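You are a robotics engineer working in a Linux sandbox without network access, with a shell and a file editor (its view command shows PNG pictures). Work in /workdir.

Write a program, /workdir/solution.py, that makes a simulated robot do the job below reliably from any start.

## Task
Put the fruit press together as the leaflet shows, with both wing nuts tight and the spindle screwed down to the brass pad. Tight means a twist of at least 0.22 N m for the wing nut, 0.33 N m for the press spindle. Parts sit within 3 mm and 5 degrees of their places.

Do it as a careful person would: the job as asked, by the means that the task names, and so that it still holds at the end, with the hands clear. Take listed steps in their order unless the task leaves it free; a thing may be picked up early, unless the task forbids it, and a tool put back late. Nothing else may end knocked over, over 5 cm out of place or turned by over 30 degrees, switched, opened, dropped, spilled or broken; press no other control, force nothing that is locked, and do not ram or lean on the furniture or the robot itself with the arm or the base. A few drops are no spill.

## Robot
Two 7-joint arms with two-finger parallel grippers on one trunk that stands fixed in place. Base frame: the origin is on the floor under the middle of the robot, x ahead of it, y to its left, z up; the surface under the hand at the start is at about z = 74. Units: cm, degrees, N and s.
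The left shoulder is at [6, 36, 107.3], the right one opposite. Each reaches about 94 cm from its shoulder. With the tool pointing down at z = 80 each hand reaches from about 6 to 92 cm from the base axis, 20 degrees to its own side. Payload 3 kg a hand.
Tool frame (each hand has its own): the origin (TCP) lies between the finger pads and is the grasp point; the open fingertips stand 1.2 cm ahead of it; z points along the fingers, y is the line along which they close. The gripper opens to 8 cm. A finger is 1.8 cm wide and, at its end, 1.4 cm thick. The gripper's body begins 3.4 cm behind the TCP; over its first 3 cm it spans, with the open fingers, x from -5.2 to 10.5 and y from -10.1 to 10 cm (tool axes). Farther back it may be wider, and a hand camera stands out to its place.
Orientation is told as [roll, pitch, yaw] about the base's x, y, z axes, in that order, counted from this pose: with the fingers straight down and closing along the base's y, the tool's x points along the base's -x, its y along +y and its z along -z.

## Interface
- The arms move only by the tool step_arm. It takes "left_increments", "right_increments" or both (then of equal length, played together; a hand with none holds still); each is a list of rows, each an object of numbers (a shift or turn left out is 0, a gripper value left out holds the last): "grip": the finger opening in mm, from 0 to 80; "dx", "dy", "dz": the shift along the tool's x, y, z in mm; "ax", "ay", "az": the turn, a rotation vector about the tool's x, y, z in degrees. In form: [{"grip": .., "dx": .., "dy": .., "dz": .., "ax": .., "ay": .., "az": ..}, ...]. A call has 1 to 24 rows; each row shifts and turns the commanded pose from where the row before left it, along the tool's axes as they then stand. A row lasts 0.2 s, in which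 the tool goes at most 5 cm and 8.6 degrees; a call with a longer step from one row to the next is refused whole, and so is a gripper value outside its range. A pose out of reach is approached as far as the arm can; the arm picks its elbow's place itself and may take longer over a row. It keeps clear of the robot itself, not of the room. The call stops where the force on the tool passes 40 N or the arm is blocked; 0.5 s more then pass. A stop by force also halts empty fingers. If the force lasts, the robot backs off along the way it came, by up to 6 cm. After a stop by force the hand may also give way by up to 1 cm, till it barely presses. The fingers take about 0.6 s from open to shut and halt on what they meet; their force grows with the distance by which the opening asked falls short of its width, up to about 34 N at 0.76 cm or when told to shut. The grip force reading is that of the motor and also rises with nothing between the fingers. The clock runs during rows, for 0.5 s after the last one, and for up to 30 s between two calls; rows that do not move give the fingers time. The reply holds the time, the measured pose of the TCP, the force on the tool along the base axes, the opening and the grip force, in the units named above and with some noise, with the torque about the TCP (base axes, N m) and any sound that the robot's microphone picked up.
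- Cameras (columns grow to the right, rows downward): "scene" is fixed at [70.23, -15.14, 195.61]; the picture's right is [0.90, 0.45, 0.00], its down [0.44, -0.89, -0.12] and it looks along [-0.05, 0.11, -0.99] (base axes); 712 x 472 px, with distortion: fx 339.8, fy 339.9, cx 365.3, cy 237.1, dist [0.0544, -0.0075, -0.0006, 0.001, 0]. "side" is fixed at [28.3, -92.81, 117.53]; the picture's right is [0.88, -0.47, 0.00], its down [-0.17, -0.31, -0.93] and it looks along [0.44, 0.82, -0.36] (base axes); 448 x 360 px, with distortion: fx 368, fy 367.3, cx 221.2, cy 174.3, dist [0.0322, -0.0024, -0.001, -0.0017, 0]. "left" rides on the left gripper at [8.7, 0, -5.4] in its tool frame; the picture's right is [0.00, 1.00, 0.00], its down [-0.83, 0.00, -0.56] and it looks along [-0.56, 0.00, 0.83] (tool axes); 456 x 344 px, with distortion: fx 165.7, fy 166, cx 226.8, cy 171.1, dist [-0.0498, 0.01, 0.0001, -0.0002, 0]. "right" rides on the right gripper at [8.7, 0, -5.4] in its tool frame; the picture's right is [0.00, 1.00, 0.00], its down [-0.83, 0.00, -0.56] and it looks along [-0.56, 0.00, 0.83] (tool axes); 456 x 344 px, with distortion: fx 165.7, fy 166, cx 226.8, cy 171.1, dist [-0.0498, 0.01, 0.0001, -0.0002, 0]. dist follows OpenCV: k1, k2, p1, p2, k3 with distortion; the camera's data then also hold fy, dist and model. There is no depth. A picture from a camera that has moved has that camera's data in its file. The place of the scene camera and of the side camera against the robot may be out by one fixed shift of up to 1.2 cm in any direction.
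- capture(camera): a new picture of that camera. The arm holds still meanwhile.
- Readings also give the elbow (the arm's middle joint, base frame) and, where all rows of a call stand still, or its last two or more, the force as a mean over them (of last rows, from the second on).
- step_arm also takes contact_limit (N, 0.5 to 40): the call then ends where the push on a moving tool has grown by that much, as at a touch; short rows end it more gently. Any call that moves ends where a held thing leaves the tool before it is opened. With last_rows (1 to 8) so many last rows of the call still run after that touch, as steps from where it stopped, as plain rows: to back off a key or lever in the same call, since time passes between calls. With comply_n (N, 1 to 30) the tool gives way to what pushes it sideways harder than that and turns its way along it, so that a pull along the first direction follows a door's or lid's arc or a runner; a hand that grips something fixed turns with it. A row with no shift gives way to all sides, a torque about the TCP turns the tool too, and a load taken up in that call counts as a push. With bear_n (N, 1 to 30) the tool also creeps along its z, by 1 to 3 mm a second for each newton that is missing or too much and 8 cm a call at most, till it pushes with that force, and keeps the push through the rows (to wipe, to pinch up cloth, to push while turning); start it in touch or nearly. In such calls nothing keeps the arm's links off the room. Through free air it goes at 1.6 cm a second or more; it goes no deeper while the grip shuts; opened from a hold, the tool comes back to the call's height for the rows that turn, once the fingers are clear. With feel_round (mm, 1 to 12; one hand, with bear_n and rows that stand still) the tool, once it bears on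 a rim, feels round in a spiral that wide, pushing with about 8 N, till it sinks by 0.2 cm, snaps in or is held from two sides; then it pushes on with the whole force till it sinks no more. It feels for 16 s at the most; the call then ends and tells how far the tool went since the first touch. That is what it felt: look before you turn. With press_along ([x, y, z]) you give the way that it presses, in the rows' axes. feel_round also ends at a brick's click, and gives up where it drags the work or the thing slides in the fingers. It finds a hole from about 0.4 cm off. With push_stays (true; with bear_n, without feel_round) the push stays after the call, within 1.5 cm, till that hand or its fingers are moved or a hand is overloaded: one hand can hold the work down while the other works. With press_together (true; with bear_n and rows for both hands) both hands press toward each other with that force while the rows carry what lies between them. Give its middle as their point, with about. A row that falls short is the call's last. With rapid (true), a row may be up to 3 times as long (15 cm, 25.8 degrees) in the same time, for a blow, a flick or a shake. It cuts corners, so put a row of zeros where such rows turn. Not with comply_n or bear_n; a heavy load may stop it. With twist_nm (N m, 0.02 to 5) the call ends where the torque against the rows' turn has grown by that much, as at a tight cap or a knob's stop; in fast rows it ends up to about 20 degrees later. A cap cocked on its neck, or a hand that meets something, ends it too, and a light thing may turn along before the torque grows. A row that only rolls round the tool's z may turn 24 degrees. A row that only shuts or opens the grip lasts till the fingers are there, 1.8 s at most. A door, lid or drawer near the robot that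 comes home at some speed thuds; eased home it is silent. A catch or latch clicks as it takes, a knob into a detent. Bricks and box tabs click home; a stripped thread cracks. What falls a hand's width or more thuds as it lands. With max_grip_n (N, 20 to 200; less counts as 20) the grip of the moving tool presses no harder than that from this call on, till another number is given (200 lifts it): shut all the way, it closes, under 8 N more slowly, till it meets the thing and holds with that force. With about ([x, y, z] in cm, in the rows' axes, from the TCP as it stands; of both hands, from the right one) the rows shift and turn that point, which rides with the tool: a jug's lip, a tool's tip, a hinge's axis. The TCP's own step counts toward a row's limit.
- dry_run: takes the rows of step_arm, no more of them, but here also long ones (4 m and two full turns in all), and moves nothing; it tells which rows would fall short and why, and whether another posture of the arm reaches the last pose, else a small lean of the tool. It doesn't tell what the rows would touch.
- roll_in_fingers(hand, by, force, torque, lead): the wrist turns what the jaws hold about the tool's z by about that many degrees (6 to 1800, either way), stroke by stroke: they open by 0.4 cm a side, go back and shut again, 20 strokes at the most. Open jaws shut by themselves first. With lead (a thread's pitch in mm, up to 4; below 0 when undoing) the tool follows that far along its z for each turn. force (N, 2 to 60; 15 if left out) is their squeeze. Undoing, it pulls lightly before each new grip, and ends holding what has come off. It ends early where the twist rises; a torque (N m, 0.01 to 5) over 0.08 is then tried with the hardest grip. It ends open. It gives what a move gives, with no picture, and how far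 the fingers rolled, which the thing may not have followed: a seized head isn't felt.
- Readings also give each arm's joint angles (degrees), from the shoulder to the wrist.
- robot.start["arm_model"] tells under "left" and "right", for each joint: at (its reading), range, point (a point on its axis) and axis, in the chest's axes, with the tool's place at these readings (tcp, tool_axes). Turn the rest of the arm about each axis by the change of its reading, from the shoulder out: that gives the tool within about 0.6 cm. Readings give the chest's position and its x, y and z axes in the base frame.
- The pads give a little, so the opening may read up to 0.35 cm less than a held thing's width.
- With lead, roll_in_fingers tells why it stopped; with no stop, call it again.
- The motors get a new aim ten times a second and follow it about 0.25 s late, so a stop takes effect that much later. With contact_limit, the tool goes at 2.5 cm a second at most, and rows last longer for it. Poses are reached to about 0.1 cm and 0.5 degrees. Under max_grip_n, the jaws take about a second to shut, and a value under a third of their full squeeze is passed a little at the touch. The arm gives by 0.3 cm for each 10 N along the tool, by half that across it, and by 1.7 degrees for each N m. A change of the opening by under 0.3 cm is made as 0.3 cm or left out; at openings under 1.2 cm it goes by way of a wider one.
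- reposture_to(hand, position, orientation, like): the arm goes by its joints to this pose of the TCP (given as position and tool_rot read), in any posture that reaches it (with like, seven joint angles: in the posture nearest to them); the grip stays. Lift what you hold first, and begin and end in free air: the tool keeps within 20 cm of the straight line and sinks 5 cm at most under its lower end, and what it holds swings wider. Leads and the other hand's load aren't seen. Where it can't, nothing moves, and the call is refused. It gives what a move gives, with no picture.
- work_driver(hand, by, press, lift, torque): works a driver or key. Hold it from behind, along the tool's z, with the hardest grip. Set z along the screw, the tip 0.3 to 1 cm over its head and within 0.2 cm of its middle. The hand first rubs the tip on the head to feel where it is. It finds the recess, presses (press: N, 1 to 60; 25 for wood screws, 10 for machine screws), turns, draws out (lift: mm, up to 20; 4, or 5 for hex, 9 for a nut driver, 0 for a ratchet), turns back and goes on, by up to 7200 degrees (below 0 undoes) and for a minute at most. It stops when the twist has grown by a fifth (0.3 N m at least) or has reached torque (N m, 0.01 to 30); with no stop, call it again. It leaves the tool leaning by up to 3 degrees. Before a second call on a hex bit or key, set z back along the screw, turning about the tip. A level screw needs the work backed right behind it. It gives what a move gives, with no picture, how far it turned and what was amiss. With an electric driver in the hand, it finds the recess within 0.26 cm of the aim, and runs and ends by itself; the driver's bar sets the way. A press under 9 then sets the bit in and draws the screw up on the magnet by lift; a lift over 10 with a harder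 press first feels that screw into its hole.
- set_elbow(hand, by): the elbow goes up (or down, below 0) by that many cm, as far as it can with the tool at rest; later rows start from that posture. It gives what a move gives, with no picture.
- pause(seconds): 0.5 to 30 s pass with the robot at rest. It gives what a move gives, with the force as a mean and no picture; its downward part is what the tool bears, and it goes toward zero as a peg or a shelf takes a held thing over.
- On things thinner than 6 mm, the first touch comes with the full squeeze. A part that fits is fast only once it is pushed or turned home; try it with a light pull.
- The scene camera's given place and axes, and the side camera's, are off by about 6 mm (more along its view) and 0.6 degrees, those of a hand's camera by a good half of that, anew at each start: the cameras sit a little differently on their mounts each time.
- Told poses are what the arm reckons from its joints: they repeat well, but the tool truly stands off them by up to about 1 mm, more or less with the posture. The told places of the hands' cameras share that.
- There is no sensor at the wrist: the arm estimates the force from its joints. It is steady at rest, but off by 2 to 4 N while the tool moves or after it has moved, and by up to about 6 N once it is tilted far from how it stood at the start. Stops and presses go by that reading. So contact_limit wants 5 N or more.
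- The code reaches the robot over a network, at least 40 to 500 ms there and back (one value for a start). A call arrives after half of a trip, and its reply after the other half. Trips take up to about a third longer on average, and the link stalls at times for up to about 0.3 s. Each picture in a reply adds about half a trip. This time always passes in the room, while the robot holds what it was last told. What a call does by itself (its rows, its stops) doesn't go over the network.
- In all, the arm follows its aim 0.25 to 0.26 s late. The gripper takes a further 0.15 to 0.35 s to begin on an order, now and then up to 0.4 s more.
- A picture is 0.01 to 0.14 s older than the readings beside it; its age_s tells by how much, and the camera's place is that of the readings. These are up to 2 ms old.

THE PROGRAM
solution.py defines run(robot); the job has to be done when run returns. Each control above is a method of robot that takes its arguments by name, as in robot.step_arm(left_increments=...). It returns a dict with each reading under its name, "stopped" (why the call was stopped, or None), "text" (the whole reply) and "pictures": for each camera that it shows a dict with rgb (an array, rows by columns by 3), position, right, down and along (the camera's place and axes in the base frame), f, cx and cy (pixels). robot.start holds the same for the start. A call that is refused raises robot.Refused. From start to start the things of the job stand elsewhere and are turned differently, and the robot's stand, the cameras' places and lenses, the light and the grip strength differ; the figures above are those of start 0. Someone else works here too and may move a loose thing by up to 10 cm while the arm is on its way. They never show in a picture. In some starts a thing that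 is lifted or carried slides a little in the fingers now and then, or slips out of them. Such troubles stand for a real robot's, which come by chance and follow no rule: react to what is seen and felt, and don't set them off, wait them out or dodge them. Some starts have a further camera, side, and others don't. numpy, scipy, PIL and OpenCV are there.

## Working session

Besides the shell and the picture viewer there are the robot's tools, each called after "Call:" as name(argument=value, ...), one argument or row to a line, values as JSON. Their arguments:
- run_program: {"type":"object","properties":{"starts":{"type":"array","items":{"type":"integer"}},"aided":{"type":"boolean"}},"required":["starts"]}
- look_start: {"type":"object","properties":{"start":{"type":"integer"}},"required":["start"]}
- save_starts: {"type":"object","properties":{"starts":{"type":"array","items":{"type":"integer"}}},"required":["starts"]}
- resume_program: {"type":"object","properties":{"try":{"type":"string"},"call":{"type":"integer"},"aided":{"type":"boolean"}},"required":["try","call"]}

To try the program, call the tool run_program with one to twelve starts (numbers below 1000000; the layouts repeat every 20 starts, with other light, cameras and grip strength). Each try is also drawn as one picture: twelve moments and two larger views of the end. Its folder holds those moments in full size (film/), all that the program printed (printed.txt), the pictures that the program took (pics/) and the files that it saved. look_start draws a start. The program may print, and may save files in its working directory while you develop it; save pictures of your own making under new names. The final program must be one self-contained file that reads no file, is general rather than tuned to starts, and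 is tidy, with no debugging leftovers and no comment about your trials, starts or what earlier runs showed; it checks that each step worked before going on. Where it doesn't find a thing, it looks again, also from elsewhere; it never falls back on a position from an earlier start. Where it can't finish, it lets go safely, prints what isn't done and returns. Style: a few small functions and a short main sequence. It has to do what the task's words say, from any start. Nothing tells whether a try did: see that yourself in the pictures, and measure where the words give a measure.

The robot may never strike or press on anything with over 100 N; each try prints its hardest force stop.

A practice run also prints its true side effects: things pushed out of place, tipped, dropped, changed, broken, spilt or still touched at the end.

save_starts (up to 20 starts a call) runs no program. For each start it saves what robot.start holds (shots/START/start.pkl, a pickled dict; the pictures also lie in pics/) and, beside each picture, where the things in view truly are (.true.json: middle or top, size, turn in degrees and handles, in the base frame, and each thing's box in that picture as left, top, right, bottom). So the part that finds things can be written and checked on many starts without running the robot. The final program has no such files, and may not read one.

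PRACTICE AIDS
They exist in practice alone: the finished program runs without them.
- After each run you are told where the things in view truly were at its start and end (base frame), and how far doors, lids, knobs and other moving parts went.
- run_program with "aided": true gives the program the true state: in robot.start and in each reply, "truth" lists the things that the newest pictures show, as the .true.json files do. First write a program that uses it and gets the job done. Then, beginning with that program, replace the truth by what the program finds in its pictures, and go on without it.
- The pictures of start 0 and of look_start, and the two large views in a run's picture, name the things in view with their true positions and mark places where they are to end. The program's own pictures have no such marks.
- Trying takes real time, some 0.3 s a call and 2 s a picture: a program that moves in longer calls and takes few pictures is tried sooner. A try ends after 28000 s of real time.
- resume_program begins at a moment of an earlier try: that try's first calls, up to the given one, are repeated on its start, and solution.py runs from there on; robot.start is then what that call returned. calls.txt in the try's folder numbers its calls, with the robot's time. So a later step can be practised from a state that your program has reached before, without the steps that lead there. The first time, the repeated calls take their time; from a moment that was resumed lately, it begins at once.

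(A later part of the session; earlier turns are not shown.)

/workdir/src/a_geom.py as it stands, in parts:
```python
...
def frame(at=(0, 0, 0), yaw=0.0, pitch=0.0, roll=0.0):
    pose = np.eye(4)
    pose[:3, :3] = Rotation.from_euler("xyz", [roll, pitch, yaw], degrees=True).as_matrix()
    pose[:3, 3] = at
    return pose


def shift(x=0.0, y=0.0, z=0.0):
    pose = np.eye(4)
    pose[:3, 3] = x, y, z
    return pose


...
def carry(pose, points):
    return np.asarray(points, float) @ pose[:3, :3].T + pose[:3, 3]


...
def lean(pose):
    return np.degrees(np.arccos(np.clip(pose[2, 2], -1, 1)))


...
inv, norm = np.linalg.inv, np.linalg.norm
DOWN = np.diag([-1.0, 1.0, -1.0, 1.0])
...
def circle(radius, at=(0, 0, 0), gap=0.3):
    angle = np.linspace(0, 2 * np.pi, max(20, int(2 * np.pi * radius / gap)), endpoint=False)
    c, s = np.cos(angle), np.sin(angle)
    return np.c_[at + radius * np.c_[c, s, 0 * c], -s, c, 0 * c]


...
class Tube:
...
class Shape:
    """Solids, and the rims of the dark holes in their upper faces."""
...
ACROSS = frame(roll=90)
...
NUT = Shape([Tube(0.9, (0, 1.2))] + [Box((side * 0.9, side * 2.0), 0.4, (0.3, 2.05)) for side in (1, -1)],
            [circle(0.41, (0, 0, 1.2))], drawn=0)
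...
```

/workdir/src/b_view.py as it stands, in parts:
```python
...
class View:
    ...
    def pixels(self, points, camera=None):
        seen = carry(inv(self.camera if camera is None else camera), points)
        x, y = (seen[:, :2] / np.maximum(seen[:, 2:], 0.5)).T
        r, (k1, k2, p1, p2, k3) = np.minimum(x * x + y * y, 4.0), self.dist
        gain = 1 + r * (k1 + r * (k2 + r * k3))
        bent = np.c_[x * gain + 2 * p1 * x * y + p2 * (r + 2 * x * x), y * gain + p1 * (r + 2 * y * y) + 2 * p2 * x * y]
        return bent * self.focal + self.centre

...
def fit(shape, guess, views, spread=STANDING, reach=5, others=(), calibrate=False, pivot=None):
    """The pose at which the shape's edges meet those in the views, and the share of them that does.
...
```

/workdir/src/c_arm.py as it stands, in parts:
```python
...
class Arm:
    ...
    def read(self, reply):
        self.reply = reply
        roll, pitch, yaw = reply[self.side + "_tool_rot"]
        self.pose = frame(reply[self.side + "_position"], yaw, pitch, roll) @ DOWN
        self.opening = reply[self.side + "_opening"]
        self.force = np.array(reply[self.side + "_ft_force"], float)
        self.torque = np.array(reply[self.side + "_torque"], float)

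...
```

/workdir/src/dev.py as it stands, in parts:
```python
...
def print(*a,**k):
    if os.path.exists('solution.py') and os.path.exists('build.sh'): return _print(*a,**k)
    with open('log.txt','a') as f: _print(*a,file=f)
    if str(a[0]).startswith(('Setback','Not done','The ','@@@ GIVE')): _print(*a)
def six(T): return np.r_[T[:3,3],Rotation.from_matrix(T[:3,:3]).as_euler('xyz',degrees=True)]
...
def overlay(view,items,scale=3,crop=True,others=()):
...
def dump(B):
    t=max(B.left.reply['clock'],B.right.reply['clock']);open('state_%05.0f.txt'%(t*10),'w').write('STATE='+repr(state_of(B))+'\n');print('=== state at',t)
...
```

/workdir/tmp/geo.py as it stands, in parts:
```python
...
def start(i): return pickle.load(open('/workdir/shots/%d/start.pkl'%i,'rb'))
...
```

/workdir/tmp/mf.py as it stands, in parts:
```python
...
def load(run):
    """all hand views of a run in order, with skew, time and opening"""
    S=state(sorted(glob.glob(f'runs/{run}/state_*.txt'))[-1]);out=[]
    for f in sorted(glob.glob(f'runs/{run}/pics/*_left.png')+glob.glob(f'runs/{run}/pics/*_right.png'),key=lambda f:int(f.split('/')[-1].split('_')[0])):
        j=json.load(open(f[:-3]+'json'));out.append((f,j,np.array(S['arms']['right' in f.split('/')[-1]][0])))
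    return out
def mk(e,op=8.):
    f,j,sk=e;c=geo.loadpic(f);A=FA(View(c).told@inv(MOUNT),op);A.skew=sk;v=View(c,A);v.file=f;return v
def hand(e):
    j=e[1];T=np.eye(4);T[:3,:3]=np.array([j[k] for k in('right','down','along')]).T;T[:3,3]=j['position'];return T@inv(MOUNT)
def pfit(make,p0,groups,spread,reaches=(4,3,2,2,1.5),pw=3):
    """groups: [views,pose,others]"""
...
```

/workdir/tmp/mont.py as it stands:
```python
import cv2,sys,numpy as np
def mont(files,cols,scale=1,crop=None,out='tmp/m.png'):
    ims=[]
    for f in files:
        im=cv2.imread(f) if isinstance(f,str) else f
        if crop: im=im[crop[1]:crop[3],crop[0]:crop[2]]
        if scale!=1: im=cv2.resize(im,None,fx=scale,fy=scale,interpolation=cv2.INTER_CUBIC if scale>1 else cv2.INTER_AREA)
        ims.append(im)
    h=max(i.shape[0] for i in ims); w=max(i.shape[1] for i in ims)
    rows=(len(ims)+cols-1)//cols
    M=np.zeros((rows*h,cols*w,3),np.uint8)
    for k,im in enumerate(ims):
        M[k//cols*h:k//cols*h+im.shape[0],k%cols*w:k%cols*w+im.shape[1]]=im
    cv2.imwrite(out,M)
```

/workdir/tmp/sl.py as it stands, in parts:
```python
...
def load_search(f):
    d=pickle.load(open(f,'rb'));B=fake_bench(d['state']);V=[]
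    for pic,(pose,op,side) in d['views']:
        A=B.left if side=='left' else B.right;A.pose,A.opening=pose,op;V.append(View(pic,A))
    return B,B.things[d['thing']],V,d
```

```bash
cd /workdir; cat tmp/sl.py tmp/mf.py tmp/m20.py tmp/lg.sh tmp/sh.py; nproc; ls runs | tail -8
```

```text
import sys,pickle,glob; sys.path.insert(0,'/workdir/tmp')
exec(''.join(open(f).read() for f in sorted(glob.glob('/workdir/src/[a-g]_*.py')))+open('/workdir/src/dev.py').read())
from mont import mont
__all__=[k for k in globals() if not k.startswith("__")]+["FA","survey_views","runviews","state","FakeRobot","fake_bench","load_search","geo"]
class FA:
    def __init__(s,pose,op): s.pose,s.opening,s.skew,s.side=pose,op,np.eye(4),""
def survey_views(f):
    o,s=pickle.load(open(f,'rb')); return [View(p,FA(pose,op)) for _,pose,op,p in o],View(s)
import geo
def runviews(run,side,op=8.0,skew=None):
    A=FA(np.eye(4),op);out=[]
    if skew is not None: A.skew=np.array(skew)
    for f in sorted(glob.glob(f'runs/{run}/pics/*{side}.png'),key=lambda f:int(f.split('/')[-1].split('_')[0])):
        c=geo.loadpic(f);v=View(c);A.pose=v.told@inv(MOUNT);w=View(c,A);w.file=f;out.append(w)
    return out
def state(f):
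    d={};exec(open(f).read(),d);return d['STATE']
class FakeRobot:
    class Refused(Exception): pass
    def __init__(s,start=2):
        s.start=pickle.load(open(f'/workdir/shots/{start}/start.pkl','rb'))
    def dry_run(s,**k): return {}
def fake_bench(S,start=2):
    B=Bench(FakeRobot(start));restore(B,S)
    if B.top is None:
        B.top=cv2.convexHull(np.vstack([carry(t.pose,t.shape.skin)[:,:2] for t in B.things[:9]]).astype(np.float32))
    for a in B.arms:a.busy=False
    return B
def load_search(f):
    d=pickle.load(open(f,'rb'));B=fake_bench(d['state']);V=[]
    for pic,(pose,op,side) in d['views']:
        A=B.left if side=='left' else B.right;A.pose,A.opening=pose,op;V.append(View(pic,A))
    return B,B.things[d['thing']],V,d
from sl import *
import sl,json,re,warnings;warnings.simplefilter("ignore")
from scipy.optimize import least_squares
print=sl._print
def load(run):
    """all hand views of a run in order, with skew, time and opening"""
    S=state(sorted(glob.glob(f'runs/{run}/state_*.txt'))[-1]);out=[]
    for f in sorted(glob.glob(f'runs/{run}/pics/*_left.png')+glob.glob(f'runs/{run}/pics/*_right.png'),key=lambda f:int(f.split('/')[-1].split('_')[0])):
        j=json.load(open(f[:-3]+'json'));out.append((f,j,np.array(S['arms']['right' in f.split('/')[-1]][0])))
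    return out
def mk(e,op=8.):
    f,j,sk=e;c=geo.loadpic(f);A=FA(View(c).told@inv(MOUNT),op);A.skew=sk;v=View(c,A);v.file=f;return v
def hand(e):
    j=e[1];T=np.eye(4);T[:3,:3]=np.array([j[k] for k in('right','down','along')]).T;T[:3,3]=j['position'];return T@inv(MOUNT)
def pfit(make,p0,groups,spread,reaches=(4,3,2,2,1.5),pw=3):
    """groups: [views,pose,others]"""
    p=np.array(p0,float);poses=[g[1] for g in groups];sp=np.array(spread,float);fr=np.flatnonzero(sp)
    for r in reaches:
        sh=make(p);M=[[v.match(sh,P,r,g[2]) for v in g[0]] for g,P in zip(groups,poses)]
        # sensitivity of edge points to the parameters: signed distance change
        def res(x,final=False):
            q=x[:len(p)];s2=make(q);out=[]
            for k,(g,P) in enumerate(zip(groups,poses)):
                d=np.zeros(6);d[fr]=x[len(p)+k*len(fr):][:len(fr)];Q=P@nudge(d)
                for v,(pts,nrm,found,w) in zip(g[0],M[k]):
                    if not len(pts):continue
                    e=s2.edges(carry(inv(Q),v.camera[:3,3]));i=cKDTree(e[:,:3]).query(pts)[1];a=e[i,:3];t=e[i,3:6];a=a+t*((pts-a)*t).sum(1)[:,None]
                    out.append(((v.pixels(carry(Q,a))-found)*nrm).sum(1)*np.sqrt(w))
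                out.append(d[fr]/sp[fr])
            return np.concatenate(out+[(q-p0)*pw])
        x0=np.r_[p,np.zeros(len(fr)*len(groups))];e0=res(x0)
        J=np.stack([(res(x0+.02*np.eye(len(x0))[k])-res(x0-.02*np.eye(len(x0))[k]))/.04 for k in range(len(x0))],1);J=np.clip(J,-60,60)
        x=x0+least_squares(lambda d:e0+J@d,0*x0,loss='cauchy',f_scale=.4).x
        for k in range(len(groups)):
            d=np.zeros(6);d[fr]=x[len(p)+k*len(fr):][:len(fr)];poses[k]=poses[k]@nudge(d)
        p=x[:len(p)]
    sh=make(p);print(np.round(p,3).tolist(),[round(fit(sh,P,g[0],np.maximum(sp,0)*.01,2,g[2])[1],2) for g,P in zip(groups,poses)])
    return p,poses
from mf import *
G=[]
for f in sorted(glob.glob('runs/0[23]*/search_*.pkl')):
    B,T,V,d=load_search(f)
    if len(V)==6 and T.name=='stave':
        p=d['pose'];s=fit(STAVE,p,V[3:],(.3,.3,.3,3,3,3),3,B.near(p,T))
        if s[1]>.85 and abs(p[2,2])>.99 and carry(p,STAVE.middle)[2]<79.3:G.append([V[3:],s[0] if p[2,2]>0 else s[0]@T.twin,B.near(p,T)]);print(f,six(G[-1][1]))
G=[[g[0],up(level(g[1]),74-g[1][2,3]),g[2]] for g in G[:8]]
p,P=pfit(lambda p:Shape([Box(p[0],p[1],(p[2],p[3]))]),[2.4,1,0,10],G,(.3,.3,0,0,0,3))
ims=[overlay(v,[(STAVE,P[0])],scale=4) for v in G[0][0]]+[overlay(v,[(STAVE,P[-1])],scale=4) for v in G[-1][0]]
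mont(ims,6,1,None,'tmp/a.png')
#!/bin/bash
# lg.sh run from to
sed -n "$2,$3p" runs/$1/log.txt | grep -v "cand\|^=== \|^left_\|^right_\|^clock\|elbow" | sed 's/  */ /g; s/\[ /[/g; s/ \]/]/g' | tr '\n' '~' | sed 's/~ \[s\([0-9]*\)\]/ #\1/g' | tr '~' '\n' | cut -c1-${4:-170}
import sys,glob;sys.path.insert(0,'tmp')
from mont import *
a=sys.argv[1:];cols=int(a[0]);scale=float(a[1]);crop=eval(a[2]);fs=[]
for x in a[3:]:
    if '_' in x: run=x
    else: fs+=glob.glob(f'runs/{run}/s{int(x):03d}_*.jpg')
mont(fs,cols,scale,crop,'tmp/a.png')
2
028_start4
028_start5
029_start5
030_start5
031_start40
031_start47
031_start49
031_start51
```

```bash
cd /workdir; tmp/lg.sh 031_start49 425 530 170
```

```text
 lowered, 0.16 left t=849.7 [69.09 -9.93 87.04 0. -0.2 49.] F [0.3 -0.2 -0.3] T [-0.11 0. 0.03] open 3.83 26.1 stopped in row 7 (right hand): the force on the tool change
 stands [-0.15 -0.09 0.17 -0.34 0.37 -0.] 0.93 #076
##### seat_pad
spot pad [53. -35. 74. 0. 0. 0.] 1.0
 sight pad [-0.08 -0.09 0. 0. 0. 0.] 0.74
choose pad 0.49 [52.92 -35.09 76.2 0. 0. 45.] [69.1 -10.02 89.12 0. 0. 64.15]
 sight pad [0.06 -0.08 0. 0. 0. 0.] 0.85
 sight pad [-0.02 0.04 -0.01 0. 0. 0.] 0.97
 shut t=876.1 [53.01 -35.14 76.18 -0.1 0.1 45.] F [-0.5 2.1 0.3] T [-0.4 -0.02 -0.03] open 2.26 26.1 
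 held [-0.03 -0.02 0.01 0.01 0.01 -0.] 0.89 [-0.17 -0.04 0.11 0.05 0.78 -0.] 0.95
 sight ram [-0.11 -0.04 0.17 0. 0. 0.] 0.84 #077
 held [-0.01 -0.04 0.01 0.02 0.01 -0.] 0.63 [0.91 -0.09 -0.41 0.11 -4.38 0.] 1.0
 sight ram [-0. -0.07 -0.01 0. 0. -0.] 0.96 #078
 miss [-0.47 -0.45 0.44 3. -3.17 0.15]
 held [0. 0.01 -0. -0.01 0. 0.01] 0.55 [-0.07 0.04 0.11 -0.03 -17.42 0.02] 0.92
 sight ram [0.03 0.08 0. 0. 0. -0.] 0.84 #079
 miss [0.36 0.36 -0.16 12.39 -12.47 0.25]
 held [0.15 -0.01 0.02 0. 0.03 0.] 0.61 [0.39 0.01 -0.35 0.01 3.2 0.01] 0.8
 sight ram [0.05 0.09 0.01 0. 0. 0.] 0.86 #080
 miss [-0.31 -0.3 0.51 -2.14 1.98 0.25]
 held [-0.01 -0.02 0.01 -0. -0. -0.02] 0.66 [-0.24 -0.03 0.15 0.01 0.04 -0.02] 0.59
 sight ram [0.24 0.13 0.01 0. 0. 0.] 0.75 #081
 miss [-0.26 -0.15 0.06 -0.09 0.21 0.2]
 STOP t=894.6 [69.71 -8.79 89.6 0.1 18.9 64.4] F [-0.1 -0.7 -1.] T [-0.19 0.26 -0.1] open 2.26 25.8 stopped in row 4 (right hand): the force on the tool changed 
 lowered, 1.12 left t=894.6 [69.71 -8.79 89.6 0.1 18.9 64.4] F [-0.1 -0.7 -1.] T [-0.19 0.26 -0.1] open 2.26 25.8 stopped in row 4 (right hand): the force on the tool cha
 held [0.01 0.02 0.01 -0.01 -0. 0.01] 0.53 [-0.23 0.02 0.17 -0.02 1.86 0.01] 0.65
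 sight ram [0.03 -0.06 0. 0. 0. 0.] 0.66 #082
 miss [0.03 0.23 -0.12 -1.24 1.13 -0.25]
 held [-0.06 -0.01 -0.01 0. -0.01 -0.] 0.58 [-0.34 -0.01 0.15 0.02 1.06 -0.] 0.84
 sight ram [0.08 0.08 0.01 0. 0. 0.] 0.68 #083
 miss [0.09 0.17 -0.26 -0.87 0.73 -0.24]
 held [0.09 0.03 0.01 -0.02 0.01 0.] 0.63 [0.32 -0.02 -0.17 0.05 4.11 0.] 0.96
 sight ram [-0.06 -0.05 -0.01 0. 0. 0.] 0.9 #084
 miss [-0.21 -0.16 0.26 -2.82 2.74 0.04]
 held [0.01 0.04 0. -0.01 -0. 0.02] 0.48 [-0.25 0.05 0.16 -0.04 -0.61 0.03] 0.75
 sight ram [0.05 0.07 0.01 0. 0. 0.] 0.67 #085
 miss [0.08 0.17 -0.22 0.47 -0.63 0.02]
 STOP t=905.3 [69.65 -9.01 89.56 0.1 12. 64.3] F [-0.7 0.1 -1.] T [-0.26 0.11 0.05] open 2.26 26.1 stopped in row 4 (right hand): the force on the tool changed 
 lowered, 0.62 left t=905.3 [69.65 -9.01 89.56 0.1 12. 64.3] F [-0.7 0.1 -1.] T [-0.26 0.11 0.05] open 2.26 26.1 stopped in row 4 (right hand): the force on the tool chan
 held [0. -0.02 -0.01 0.01 0. -0.01] 0.89 [-0.02 -0.03 -0.03 0.03 3.16 -0.01] 1.0
 sight ram [-0. -0.04 0. 0. 0. 0.] 0.76 #086
 miss [-0.07 0.01 0.03 -2.07 2.14 0.]
 held [0.02 0.02 0. -0.01 0. 0.01] 0.95 [-0. 0.02 0. -0.03 1.98 0.01] 0.95
 sight ram [0.02 0.03 -0.01 0. 0. 0.] 0.77 #087
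 miss [-0.07 -0.03 0.03 -0.44 -0.17 0.08]
 STOP t=911.2 [69.78 -9.02 90.07 0.1 9.1 64.2] F [-1.5 -0.4 0.3] T [-0.1 0.03 -0.09] open 2.28 26.1 stopped in row 4 (right hand): the force on the tool changed 
 lowered, 1.16 left t=911.2 [69.78 -9.02 90.07 0.1 9.1 64.2] F [-1.5 -0.4 0.3] T [-0.1 0.03 -0.09] open 2.28 26.1 stopped in row 4 (right hand): the force on the tool cha
 held [-0.05 0.01 -0.01 -0.01 -0. 0.] 0.95 [-0.06 0.02 -0.02 -0.02 1.53 0.01] 1.0
 sight ram [-0. -0.02 -0.01 0. 0. 0.] 0.74 #088
 miss [0.07 0.11 0.07 0.06 0.04 -0.01]
 STOP t=915.2 [69.47 -9.13 89.96 0.2 9.1 64.3] F [-0.1 -0.1 -0.5] T [-0.15 0.09 0.] open 2.28 26.0 stopped in row 4 (right hand): the force on the tool changed 
 lowered, 1.07 left t=915.2 [69.47 -9.13 89.96 0.2 9.1 64.3] F [-0.1 -0.1 -0.5] T [-0.15 0.09 0.] open 2.28 26.0 stopped in row 4 (right hand): the force on the tool chan
 held [-0.04 -0. 0.01 0. -0. -0.] 0.89 [-0.15 -0.01 0.08 0.01 0.74 -0.] 0.89
 sight ram [0.05 0.07 0.02 0. 0. 0.] 0.74 #089
 miss [-0.03 0.02 -0.03 0.06 0.03 0.09]
 STOP t=919.2 [69.67 -8.92 90.06 -0.2 9.3 63.9] F [-0.7 -0.4 0.8] T [-0.23 0.03 -0.02] open 2.28 26.0 stopped in row 4 (right hand): the force on the tool changed 
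 lowered, 1.13 left t=919.2 [69.67 -8.92 90.06 -0.2 9.3 63.9] F [-0.7 -0.4 0.8] T [-0.23 0.03 -0.02] open 2.28 26.0 stopped in row 4 (right hand): the force on the tool c
 held [0.03 -0. -0. 0. 0.01 -0.] 0.95 [0.03 0. -0.04 0. 3.11 0.] 0.95
 sight ram [-0.09 -0.1 -0.02 0. 0. 0.] 0.65 #090
 miss [0.05 0.14 0.04 -0.09 0.04 0.01]
 STOP t=923.3 [69.62 -9.3 89.94 0.1 9.2 64.3] F [-0.8 0.4 0.4] T [-0.15 0.05 0.02] open 2.28 25.5 stopped in row 4 (right hand): the force on the tool changed 
 lowered, 1.04 left t=923.3 [69.62 -9.3 89.94 0.1 9.2 64.3] F [-0.8 0.4 0.4] T [-0.15 0.05 0.02] open 2.28 25.5 stopped in row 4 (right hand): the force on the tool chang
 held [-0.04 0.02 -0. -0.01 -0. 0.01] 1.0 [-0.09 0.03 0.01 -0.02 2.19 0.01] 1.0
 sight ram [0.04 0.1 0.01 0. 0. 0.] 0.78 #091
 miss [-0.05 -0.02 -0.03 -0.08 0.04 0.]
 STOP t=927.3 [69.63 -9.1 89.98 -0. 9.2 64.7] F [-0.4 0.2 -0.6] T [-0.21 0.08 -0.09] open 2.28 25.8 stopped in row 4 (right hand): the force on the tool changed 
 lowered, 1.07 left t=927.3 [69.63 -9.1 89.98 -0. 9.2 64.7] F [-0.4 0.2 -0.6] T [-0.21 0.08 -0.09] open 2.28 25.8 stopped in row 4 (right hand): the force on the tool cha
 held [-0.01 -0.02 0.01 0.01 0. -0.] 0.95 [-0.06 -0.02 0.03 0.02 1.56 -0.01] 0.89
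 sight ram [-0.03 -0.06 0. 0. 0. 0.] 0.69 #092
 miss [0.06 0.16 -0.01 0.13 -0.31 0.02]
 held [0.07 -0.01 -0.01 0. 0.01 -0.] 0.89 [0.16 -0.04 -0.1 0.04 1.35 -0.01] 1.0
 sight ram [0.02 0.04 -0.01 0. 0. 0.] 0.78 #093
 miss [-0.17 -0.12 0.14 -0.85 0.62 0.04]
 held [-0.06 -0. 0. 0. -0. -0.] 0.95 [-0.17 -0. 0.06 0. 2.9 -0.] 0.95
 sight ram [0.09 0.1 0.01 0. 0. 0.] 0.63 #094
 miss [-0.12 -0.07 0.12 0.13 0.19 -0.01]
 STOP t=935.0 [69.61 -8.82 89.98 0.2 7.6 63.7] F [0.9 1.1 -1.] T [-0.02 0.06 0.08] open 2.3 26.4 stopped in row 4 (right hand): the force on the tool changed 
 lowered, 1.15 left t=935.0 [69.61 -8.82 89.98 0.2 7.6 63.7] F [0.9 1.1 -1.] T [-0.02 0.06 0.08] open 2.3 26.4 stopped in row 4 (right hand): the force on the tool change
Setback with the pad: the pad does not go in. #095
 held [-0.07 0.01 -0.02 -0. -0.01 0.] 0.58 [-0.67 0.04 0.32 -0.04 -2.23 0.01] 1.0
 STOP t=947.9 [72.05 -35.94 76.11 -0.1 10.3 44.7] F [-0.4 0.2 -1.6] T [-0.12 0.21 0.13] open 2.3 26.2 stopped in row 6 (right hand): the force on the tool changed 
 set down, -0.04 left t=947.9 [72.05 -35.94 76.11 -0.1 10.3 44.7] F [-0.4 0.2 -1.6] T [-0.12 0.21 0.13] open 2.3 26.2 stopped in row 6 (right hand): the force on the tool
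##### seat_pad
spot pan [68.76 -10.19 74. 0. 0. 0.] 0.5
```

```bash
cd /workdir; tmp/lg.sh 031_start51 570 700 150 | head -70
```

```text
 lies nut [55.95 -25.96 75.29 60.02 3.06 63.45]
Setback with picking up the nut: no way to pick up the fallen nut. #084
##### retrieve
 search 4 0.62 [56.29 -27.15 75.17 70.78 18.56 83.82] #085
 search 5 1.0 [55.93 -26.01 74.94 7.37 15.89 67.44] #086
 lies nut [55.93 -26.01 74.94 7.37 15.89 67.44]
Setback with picking up the nut: no way to pick up the fallen nut. #087
##### retrieve
 search 6 0.53 [55.4 -27.2 74.97 -85.56 7.92 70.36] #088
 search 7 0.51 [55.37 -27.27 75.17 -77.45 7.81 70.83] #089
 search 8 0.8 [86.22 -18.59 81.98 50.28 -12.33 -100.56] #090
right hand out of [-0.69 0.5 0.2 -5.32 9.81 -55.83]
Setback with picking up the nut: the right hand did not arrive (out of reach). #091
##### retrieve
 search 9 0.84 [84.38 -4. 78.06 -69.64 34.24 61.7] #092
right hand out of reach [-1. 1. 0.15 -7.22 13.15 -86.76]
Setback with picking up the nut: the right hand did not arrive (out of reach). #093
##### retrieve
right hand out of reach [-6.2 -0.12 -2.4 -8.35 -0.74 175.31]
Setback with picking up the nut: the right hand did not arrive (out of reach). #094
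##### retrieve
```

```bash
cd /workdir; tmp/lg.sh 031_start51 535 600 200 | head -40; grep -n "would\|short\|joint" runs/031_start51/log.txt | tail -12 | cut -c1-420; python3 tmp/sh.py 4 0.5 "None" 031_start51 80 81 82 83 84 86 90 91
```

```text
 [s078]
##### fasten_nut
spot nut [38.67 -44. 74. 0. 0. 55.] 0.79
 sight nut [-0.13 0.14 0. 0. 0. -0.] 1.0
choose nut 2.09 [38.59 -43.86 75.74 0. 10. 55.] [56.1 -25.83 75.73 0. 10. 60.]
 sight nut [-0.03 -0. -0. 0. 0. -0.] 1.0
 sight nut [-0.04 0.02 0. 0. 0. -0.] 1.0
 shut t=1333.6 [38.56 -43.89 75.68 0.1 9.8 54.8] F [0.5 -0.7 2.3] T [-0.09 0.08 -0.1] open 1.7 33.7 
 held [0. 0. 0. 0. -0. -0.] 0.0 [-0.14 0.03 0.74 -0.03 20.6 0.] 0.42 #079
Setback with the wing nuts: the nut does not lie in the fingers as it did. #080
 held [0.03 0.01 0.01 -0. 0. 0.] 0.19 [0.16 -0.03 0.64 0.02 -18.2 -0.] 0.35 #081
 STOP t=1351.9 [56.09 -25.83 75.71 -0. 9.8 59.9] F [0.4 -0.5 2.4] T [0. -0.01 0.11] open 1.7 33.9 stopped in row 6 (right hand): the force on the tool changed 
##### retrieve
 search 2 1.02 [55.82 -25.83 75.03 83.73 3.78 65.41] #082
 search 3 0.71 [55.95 -25.96 75.29 60.02 3.06 63.45] #083
 lies nut [55.95 -25.96 75.29 60.02 3.06 63.45]
Setback with picking up the nut: no way to pick up the fallen nut. #084
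##### retrieve
 search 4 0.62 [56.29 -27.15 75.17 70.78 18.56 83.82] #085
 search 5 1.0 [55.93 -26.01 74.94 7.37 15.89 67.44] #086
 lies nut [55.93 -26.01 74.94 7.37 15.89 67.44]
Setback with picking up the nut: no way to pick up the fallen nut. #087
##### retrieve
638:right_joint angles: [20.3, 67.9, -34.8, 23.7, 31.7, 89.8, -106.3]
663:left_joint angles: [-2.6, -48.2, -16.2, 161.9, -13.3, 65.6, -8.3]
671:right_joint angles: [19.4, 63.2, 14.3, 27.3, -18.2, 81.4, -127.3]
685:left_joint angles: [-2.6, -48.2, -16.2, 161.9, -13.3, 65.6, -8.3]
693:right_joint angles: [21.4, 62.2, 7.3, 27.6, -11.8, 82.2, -121.3]
707:left_joint angles: [-2.6, -48.2, -16.2, 161.9, -13.3, 65.6, -8.3]
715:right_joint angles: [22.5, 61.0, 2.8, 29.1, -7.2, 82.5, -110.7]
729:left_joint angles: [-2.6, -48.2, -16.2, 161.9, -13.3, 65.6, -8.3]
737:right_joint angles: [23.9, 61.7, -3.4, 27.3, -0.4, 84.4, -97.8]
739:right joints allow a tu [  -6.14   -0.88   -3.09    4.82    0.72 -158.16]
751:left_joint angles: [-2.6, -48.2, -16.2, 161.9, -13.3, 65.6, -8.3]
759:right_joint angles: [24.8, 62.0, -5.0, 26.4, 0.2, 86.3, -86.7]
```

View /workdir/tmp/a.png

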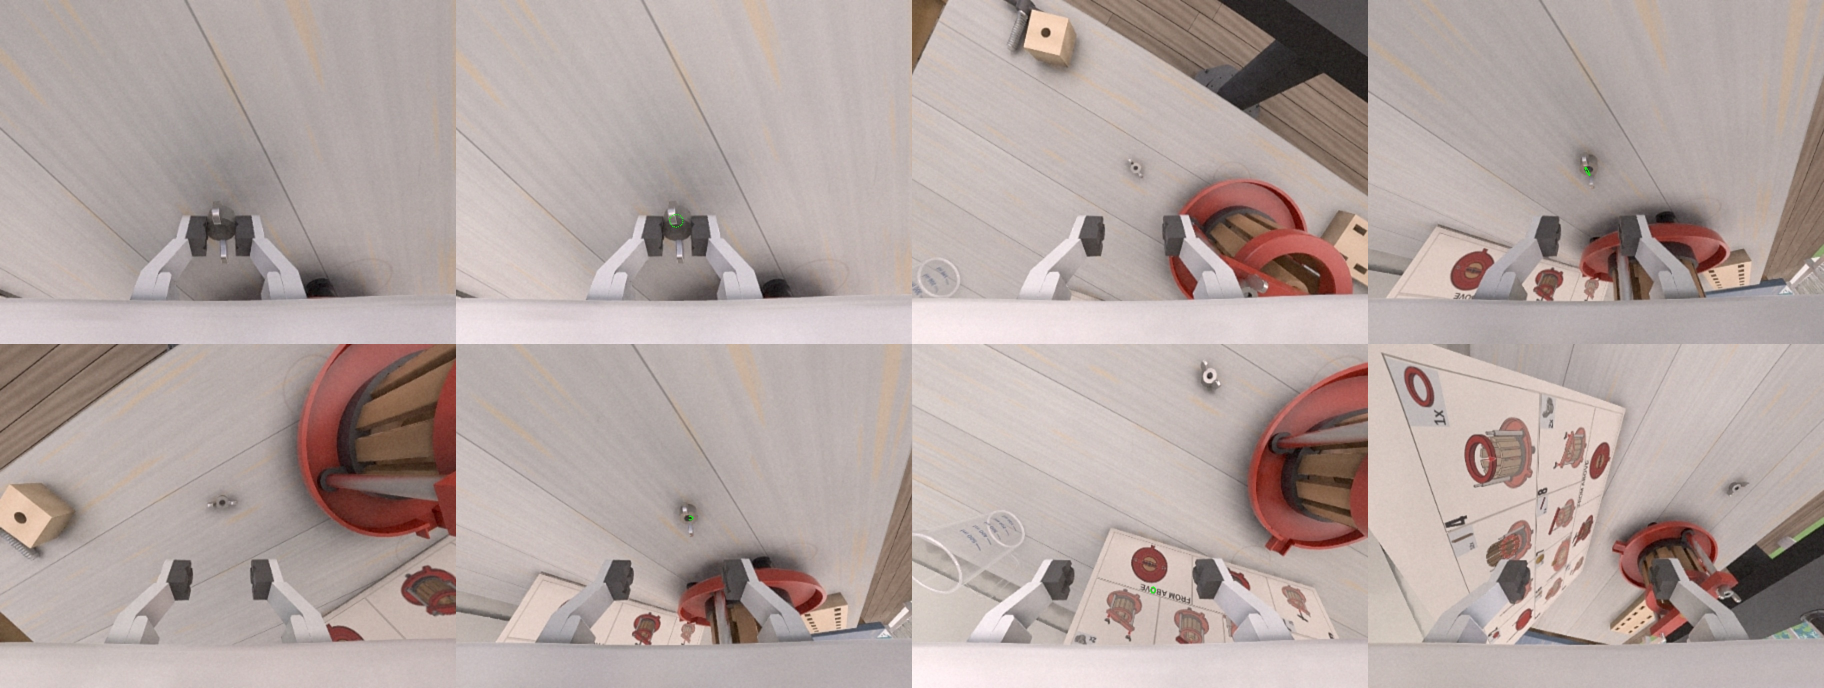

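```bash
cd /workdir; sed -n 615,645p runs/031_start51/log.txt | cut -c1-330 | grep -v "^left_\|cand"; sed -n 738,741p runs/031_start51/log.txt | cut -c1-400;  grep -n "" runs/031_start51/calls.txt | tail -60 | cut -c1-200 | grep -iv capture | head -30; python3 -c "
import pickle;s=pickle.load(open('shots/2/start.pkl','rb'))
for j in s['arm_model']['right']['joints'] if 'joints' in s['arm_model']['right'] else s['arm_model']['right']: print(j)"
```

```text
  search 8 0.8 [  86.22  -18.59   81.98   50.28  -12.33 -100.56]
    [s090]
clock: 1509.2
right_position: [84.39, -19.34, 101.13]
right_tool_rot: [-2.3, 0.9, 113.2]
right_ft_force: [0.9, 0.4, 0.7]
right_torque: [-0.14, -0.05, -0.17]
right_opening: 7.7
right_finger_force: 0.1
right_joint angles: [20.3, 67.9, -34.8, 23.7, 31.7, 89.8, -106.3]
right_elbow: [37.49, -29.41, 112.91]
right hand out of  [ -0.69   0.5    0.2   -5.32   9.81 -55.83]
Setback with picking up the nut: the right hand did not arrive (out of reach).
    [s091]
##### retrieve
=== state at 1512.3
  elbow 66.2 -30.4 [20.6, 64.0, -30.5]
right_elbow: [35.22, -23.6, 115.01]
right joints allow a tu [  -6.14   -0.88   -3.09    4.82    0.72 -158.16]
Setback with picking up the nut: the right hand did not arrive (out of reach).
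    [s096]
902:902 1480.5 s step_arm
904:904 1485.7 s step_arm
905:905 1486.8 s step_arm
907:907 1490.9 s step_arm
908:908 1492.0 s step_arm
910:910 1497.1 s step_arm
911:911 1498.5 s set_elbow
912:912 1499.5 s step_arm
914:914 1503.3 s step_arm
915:915 1504.3 s step_arm
917:917 1509.2 s step_arm
919:919 1511.3 s step_arm
920:920 1512.3 s step_arm
921:921 1513.6 s set_elbow
922:922 1519.0 s step_arm
923:923 1520.8 s set_elbow
924:924 1522.0 s step_arm
925:925 1523.0 s step_arm
927:927 1527.2 s step_arm
928:928 1528.8 s step_arm
929:929 1529.8 s step_arm
931:931 1534.9 s step_arm
932:932 1536.0 s step_arm
934:934 1540.5 s step_arm
935:935 1541.7 s set_elbow
936:936 1543.2 s step_arm
937:937 1544.2 s step_arm
939:939 1547.0 s step_arm
941:941 1548.7 s step_arm
942:942 1549.7 s step_arm
at
range
point
axis
slides
tcp
tool_axes
```

```bash
cd /workdir; python3 -c "
import pickle,numpy as np;s=pickle.load(open('shots/2/start.pkl','rb'))
for sd in ('left','right'):
  print(sd,{k:np.round(v,1).tolist() for k,v in s['arm_model'][sd].items() if k in ('at','range')})"; grep -n "right_joint\|right_tool_rot\|right_position" runs/031_start51/log.txt | cut -c1-120 | tail -18; grep -h "stopped\|joints allow" runs/031_start51/printed.txt | head -5 | cut -c1-400
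```

```text
left {'at': [2.0, -11.3, 4.7, 140.9, 1.2, 50.3, 5.8], 'range': [[-164.0, 164.0], [-99.0, 99.0], [-164.0, 164.0], [6.0, 174.0], [-164.0, 164.0], [-33.0, 179.0], [-209.0, 119.0]]}
right {'at': [14.5, 19.1, 4.8, 103.1, -1.8, 57.8, 20.1], 'range': [[-164.0, 164.0], [-99.0, 99.0], [-164.0, 164.0], [6.0, 174.0], [-164.0, 164.0], [-33.0, 179.0], [-209.0, 119.0]]}
632:right_position: [84.39, -19.34, 101.13]
633:right_tool_rot: [-2.3, 0.9, 113.2]
638:right_joint angles: [20.3, 67.9, -34.8, 23.7, 31.7, 89.8, -106.3]
665:right_position: [82.08, -4.71, 103.57]
666:right_tool_rot: [-3.8, 9.6, 153.4]
671:right_joint angles: [19.4, 63.2, 14.3, 27.3, -18.2, 81.4, -127.3]
687:right_position: [81.73, -4.89, 104.14]
688:right_tool_rot: [-4.3, 8.8, 146.1]
693:right_joint angles: [21.4, 62.2, 7.3, 27.6, -11.8, 82.2, -121.3]
709:right_position: [81.4, -5.17, 104.32]
710:right_tool_rot: [-5.3, 7.0, 134.6]
715:right_joint angles: [22.5, 61.0, 2.8, 29.1, -7.2, 82.5, -110.7]
731:right_position: [81.15, -5.48, 104.43]
732:right_tool_rot: [-6.1, 4.3, 120.0]
737:right_joint angles: [23.9, 61.7, -3.4, 27.3, -0.4, 84.4, -97.8]
753:right_position: [80.57, -5.28, 104.6]
754:right_tool_rot: [-5.7, 3.9, 109.2]
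759:right_joint angles: [24.8, 62.0, -5.0, 26.4, 0.2, 86.3, -86.7]
```

```bash
cd /workdir; cat > tmp/m21.py <<'E'
from mf import *
B,T,V,d=load_search('runs/031_start51/search_03.pkl')
N=Shape(NUT.solids,[circle(0.41, (0, 0, 1.2))])
P=frame((55.95,-26.0,74),62)
P,s=fit(NUT,P,V[3:],(1,1,.04,0,0,0),5);print(six(P),s)
ims=[]
for v in V:
    u,w=v.pixels(carry(P,[(0,0,1)]))[0].astype(int)
    a=cv2.resize(np.clip(v.rgb,0,255).astype(np.uint8)[w-24:w+24,u-24:u+24,::-1],None,fx=6,fy=6,interpolation=cv2.INTER_CUBIC)
    ims.append(a)
for v in V:
    u,w=v.pixels(carry(P,[(0,0,1)]))[0].astype(int)
    ims.append(overlay(v,[(N,P)],scale=6,crop=False)[(w-24)*6:(w+24)*6,(u-24)*6:(u+24)*6])
mont(ims,6,1,None,'tmp/a.png')
E
PYTHONPATH=tmp python3 tmp/m21.py
```

```text
Traceback (most recent call last):
  File "/workdir/tmp/m21.py", line 1, in <module>
    from mf import *
  File "/workdir/tmp/mf.py", line 1, in <module>
    from sl import *
  File "/workdir/tmp/sl.py", line 2, in <module>
    exec(''.join(open(f).read() for f in sorted(glob.glob('/workdir/src/[a-g]_*.py')))+open('/workdir/src/dev.py').read())
    ~~~~^^^^^^^^^^^^^^^^^^^^^^^^^^^^^^^^^^^^^^^^^^^^^^^^^^^^^^^^^^^^^^^^^^^^^^^^^^^^^^^^^^^^^^^^^^^^^^^^^^^^^^^^^^^^^^^^^^
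  File "<string>", line 8, in <module>
ModuleNotFoundError: No module named 'cv2'
```

View /workdir/tmp/a.png

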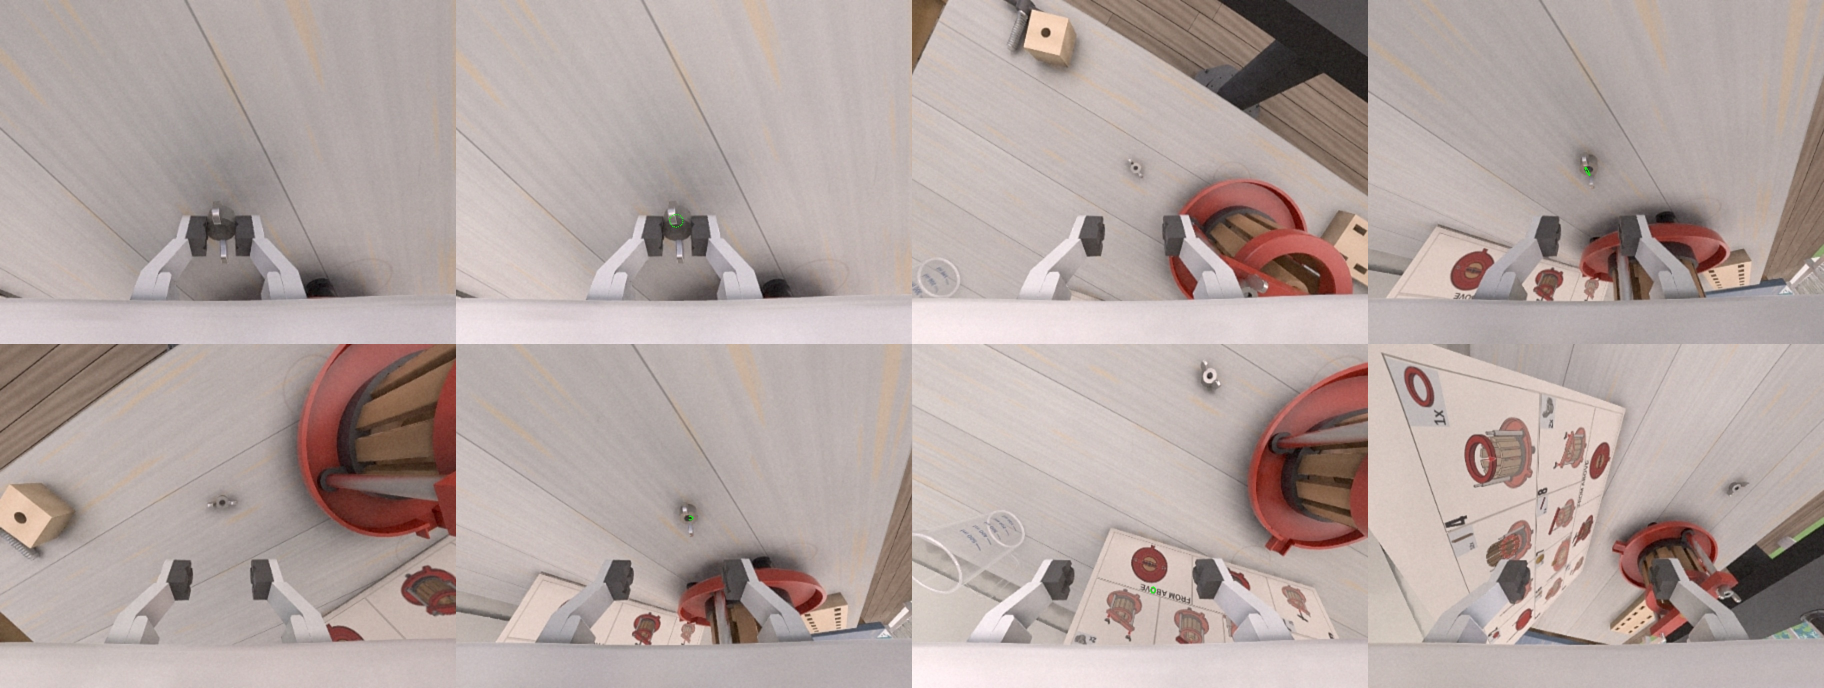

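```bash
cd /workdir; python3 tmp/m21.py && echo done
```

```text
[ 55.98 -25.98  73.96   0.     0.    62.  ] 1.0
done
```

View /workdir/tmp/a.png

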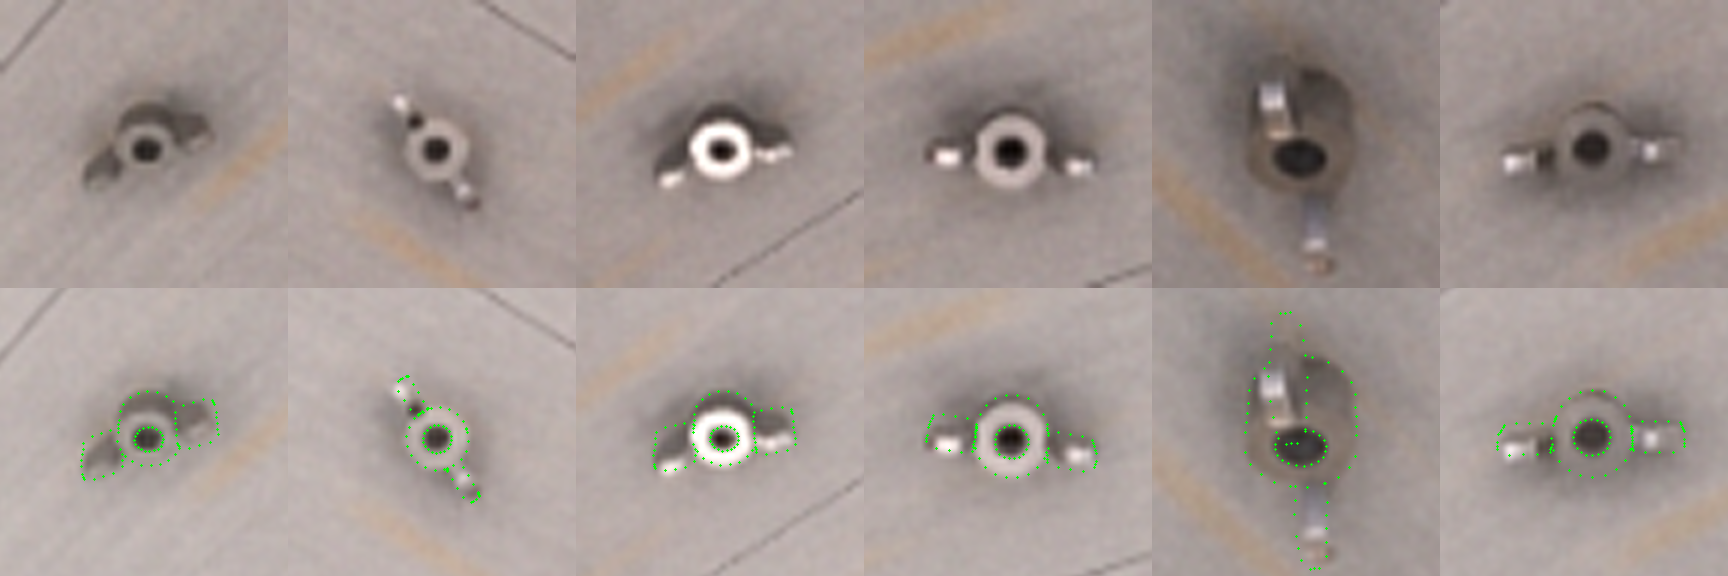

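```bash
cd /workdir; cat > tmp/m22.py <<'E'
from mf import *
G=[]
for k in (3,5):
    B,T,V,d=load_search('runs/031_start51/search_0%d.pkl'%k);G.append([V,frame((55.98,-25.98,74),62),[]])
# close views at takes
for run in ('031_start40','031_start47','031_start49','031_start51'):
    L=load(run);log=open(f'runs/{run}/log.txt').read()
    for m in re.finditer(r'spot nut \[(.*?)\] \S+\n  sight nut.*\nchoose nut \S+ \[(.*?)\]',log):
        a=np.array(m[1].split(),float);b=np.array(m[2].split(),float);P=frame((b[0],b[1],74),a[5])
        if abs(b[4])>1: continue
        vs=[mk(e,3.6) for e in L if norm(hand(e)[:2,3]-b[:2])<.4 and 77.5<hand(e)[2,3]<86 and lean(hand(e)@DOWN)<3]
        vs=[v for v in vs if fit(NUT,P,[v],(.5,.5,.01,0,0,0),4)[1]>.7]
        print(run,six(P),len(vs))
        if vs:G.append([vs,fit(NUT,P,vs,(.5,.5,.01,0,0,0),4)[0],[]])
def make(p): return Shape([Tube(p[0],(0,1.2))]+[Tube(p[1],(-p[2],p[2]),pose=shift(s*p[3],0,p[4])@ACROSS) for s in (1,-1)],[circle(0.41,(0,0,1.2))])
p,P=pfit(make,[.88,.55,.2,1.5,1.45],G,(.2,.2,0,0,0,4),reaches=(2.5,2,1.5,1.5))
pickle.dump((G,P),open('tmp/nutG.pkl','wb')) if 0 else 0
ims=[];im2=[]
for g,Q in list(zip(G,P))[1:7]:
    v=g[0][-1];u,w=v.pixels(carry(Q,[(0,0,1)]))[0].astype(int);R=36
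    ims.append(cv2.resize(np.clip(v.rgb,0,255).astype(np.uint8)[w-R:w+R,u-R:u+R,::-1],None,fx=4,fy=4,interpolation=cv2.INTER_CUBIC))
    im2.append(overlay(v,[(make(p),Q)],scale=4,crop=False)[(w-R)*4:(w+R)*4,(u-R)*4:(u+R)*4])
mont(ims+im2,len(ims),1,None,'tmp/a.png')
E
python3 tmp/m22.py
```

```text
031_start40 [ 65.54 -20.18  74.     0.     0.   100.  ] 2
031_start47 [ 62.94 -29.02  74.     0.     0.   160.  ] 3
031_start49 [ 50.99 -41.18  74.     0.     0.   110.  ] 2
031_start49 [ 51.19 -19.96  74.     0.     0.   105.  ] 2
031_start51 [ 77.46 -34.64  74.     0.     0.    95.  ] 2
[0.872, 0.626, 0.149, 1.426, 1.257] [np.float64(0.77), np.float64(0.76), np.float64(0.6), np.float64(0.55), np.float64(0.57), np.float64(0.62), np.float64(0.6)]
```

View /workdir/tmp/a.png

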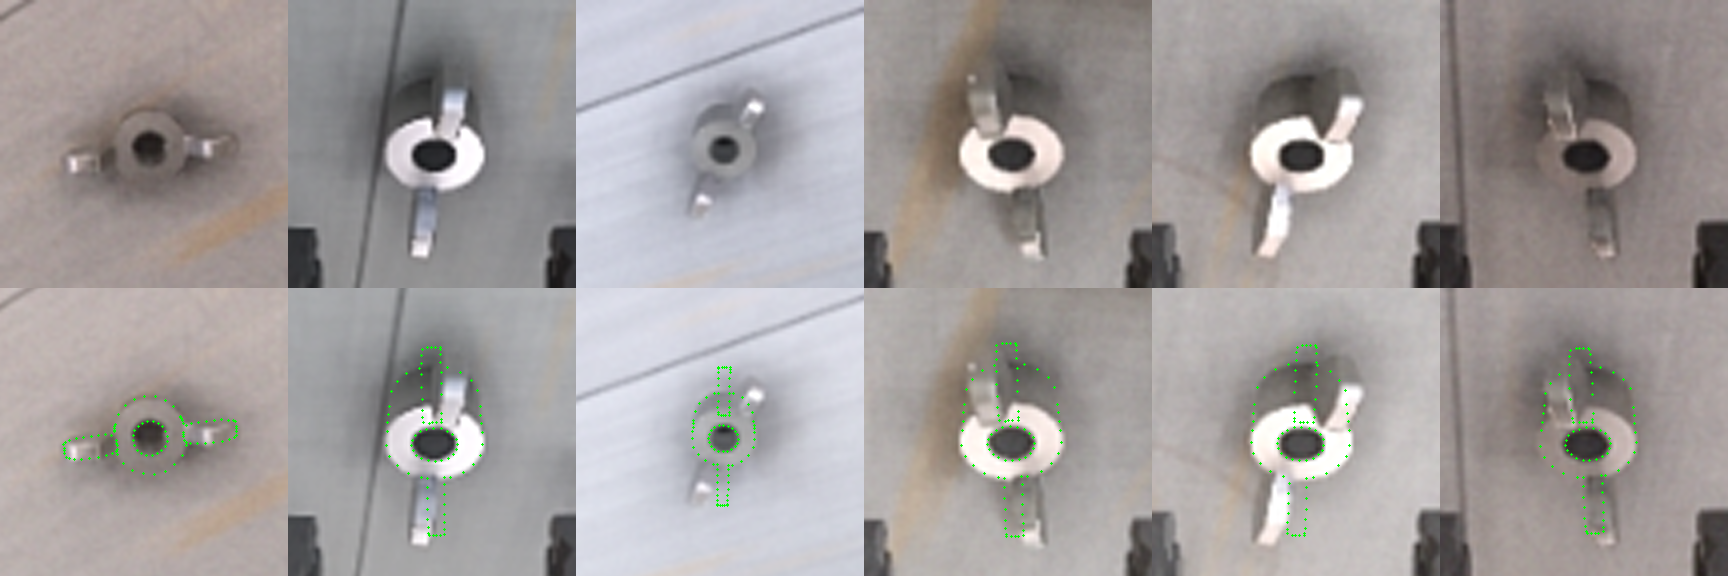

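```bash
cd /workdir; sed -i 's|^p,P=pfit(make,.*|p=[.88,.6,.17,1.45,1.4]\nfor it in range(2):\n    for g in G:\n        r=[fit(make(p),g[1]@frame(yaw=y),g[0],(.1,.1,.01,0,0,6),2) for y in range(-36,37,6)];g[1]=max(r,key=lambda r:r[1])[0];print(np.round([x[1] for x in r],2))\n    p,P=pfit(make,p,G,(.2,.2,0,0,0,4),reaches=(2.5,2,1.5,1.5))|' tmp/m22.py; python3 tmp/m22.py | tail -9
```

```text
[0.878, 0.626, 0.172, 1.434, 1.373] [np.float64(0.81), np.float64(0.77), np.float64(0.73), np.float64(0.7), np.float64(0.73), np.float64(0.83), np.float64(0.75)]
[0.57 0.57 0.58 0.64 0.63 0.8  0.81 0.81 0.67 0.66 0.66 0.64 0.58]
[0.58 0.58 0.58 0.62 0.61 0.77 0.78 0.77 0.61 0.63 0.62 0.58 0.58]
[0.55 0.56 0.55 0.56 0.58 0.73 0.73 0.74 0.63 0.56 0.53 0.54 0.48]
[0.52 0.52 0.58 0.63 0.64 0.7  0.69 0.68 0.56 0.49 0.51 0.52 0.46]
[0.52 0.52 0.56 0.58 0.57 0.73 0.73 0.75 0.56 0.53 0.51 0.51 0.47]
[0.57 0.58 0.59 0.6  0.66 0.82 0.83 0.68 0.68 0.62 0.63 0.55 0.52]
[0.47 0.51 0.63 0.51 0.61 0.71 0.75 0.73 0.54 0.55 0.53 0.51 0.5 ]
[0.878, 0.628, 0.172, 1.439, 1.388] [np.float64(0.81), np.float64(0.76), np.float64(0.75), np.float64(0.7), np.float64(0.72), np.float64(0.82), np.float64(0.74)]
```

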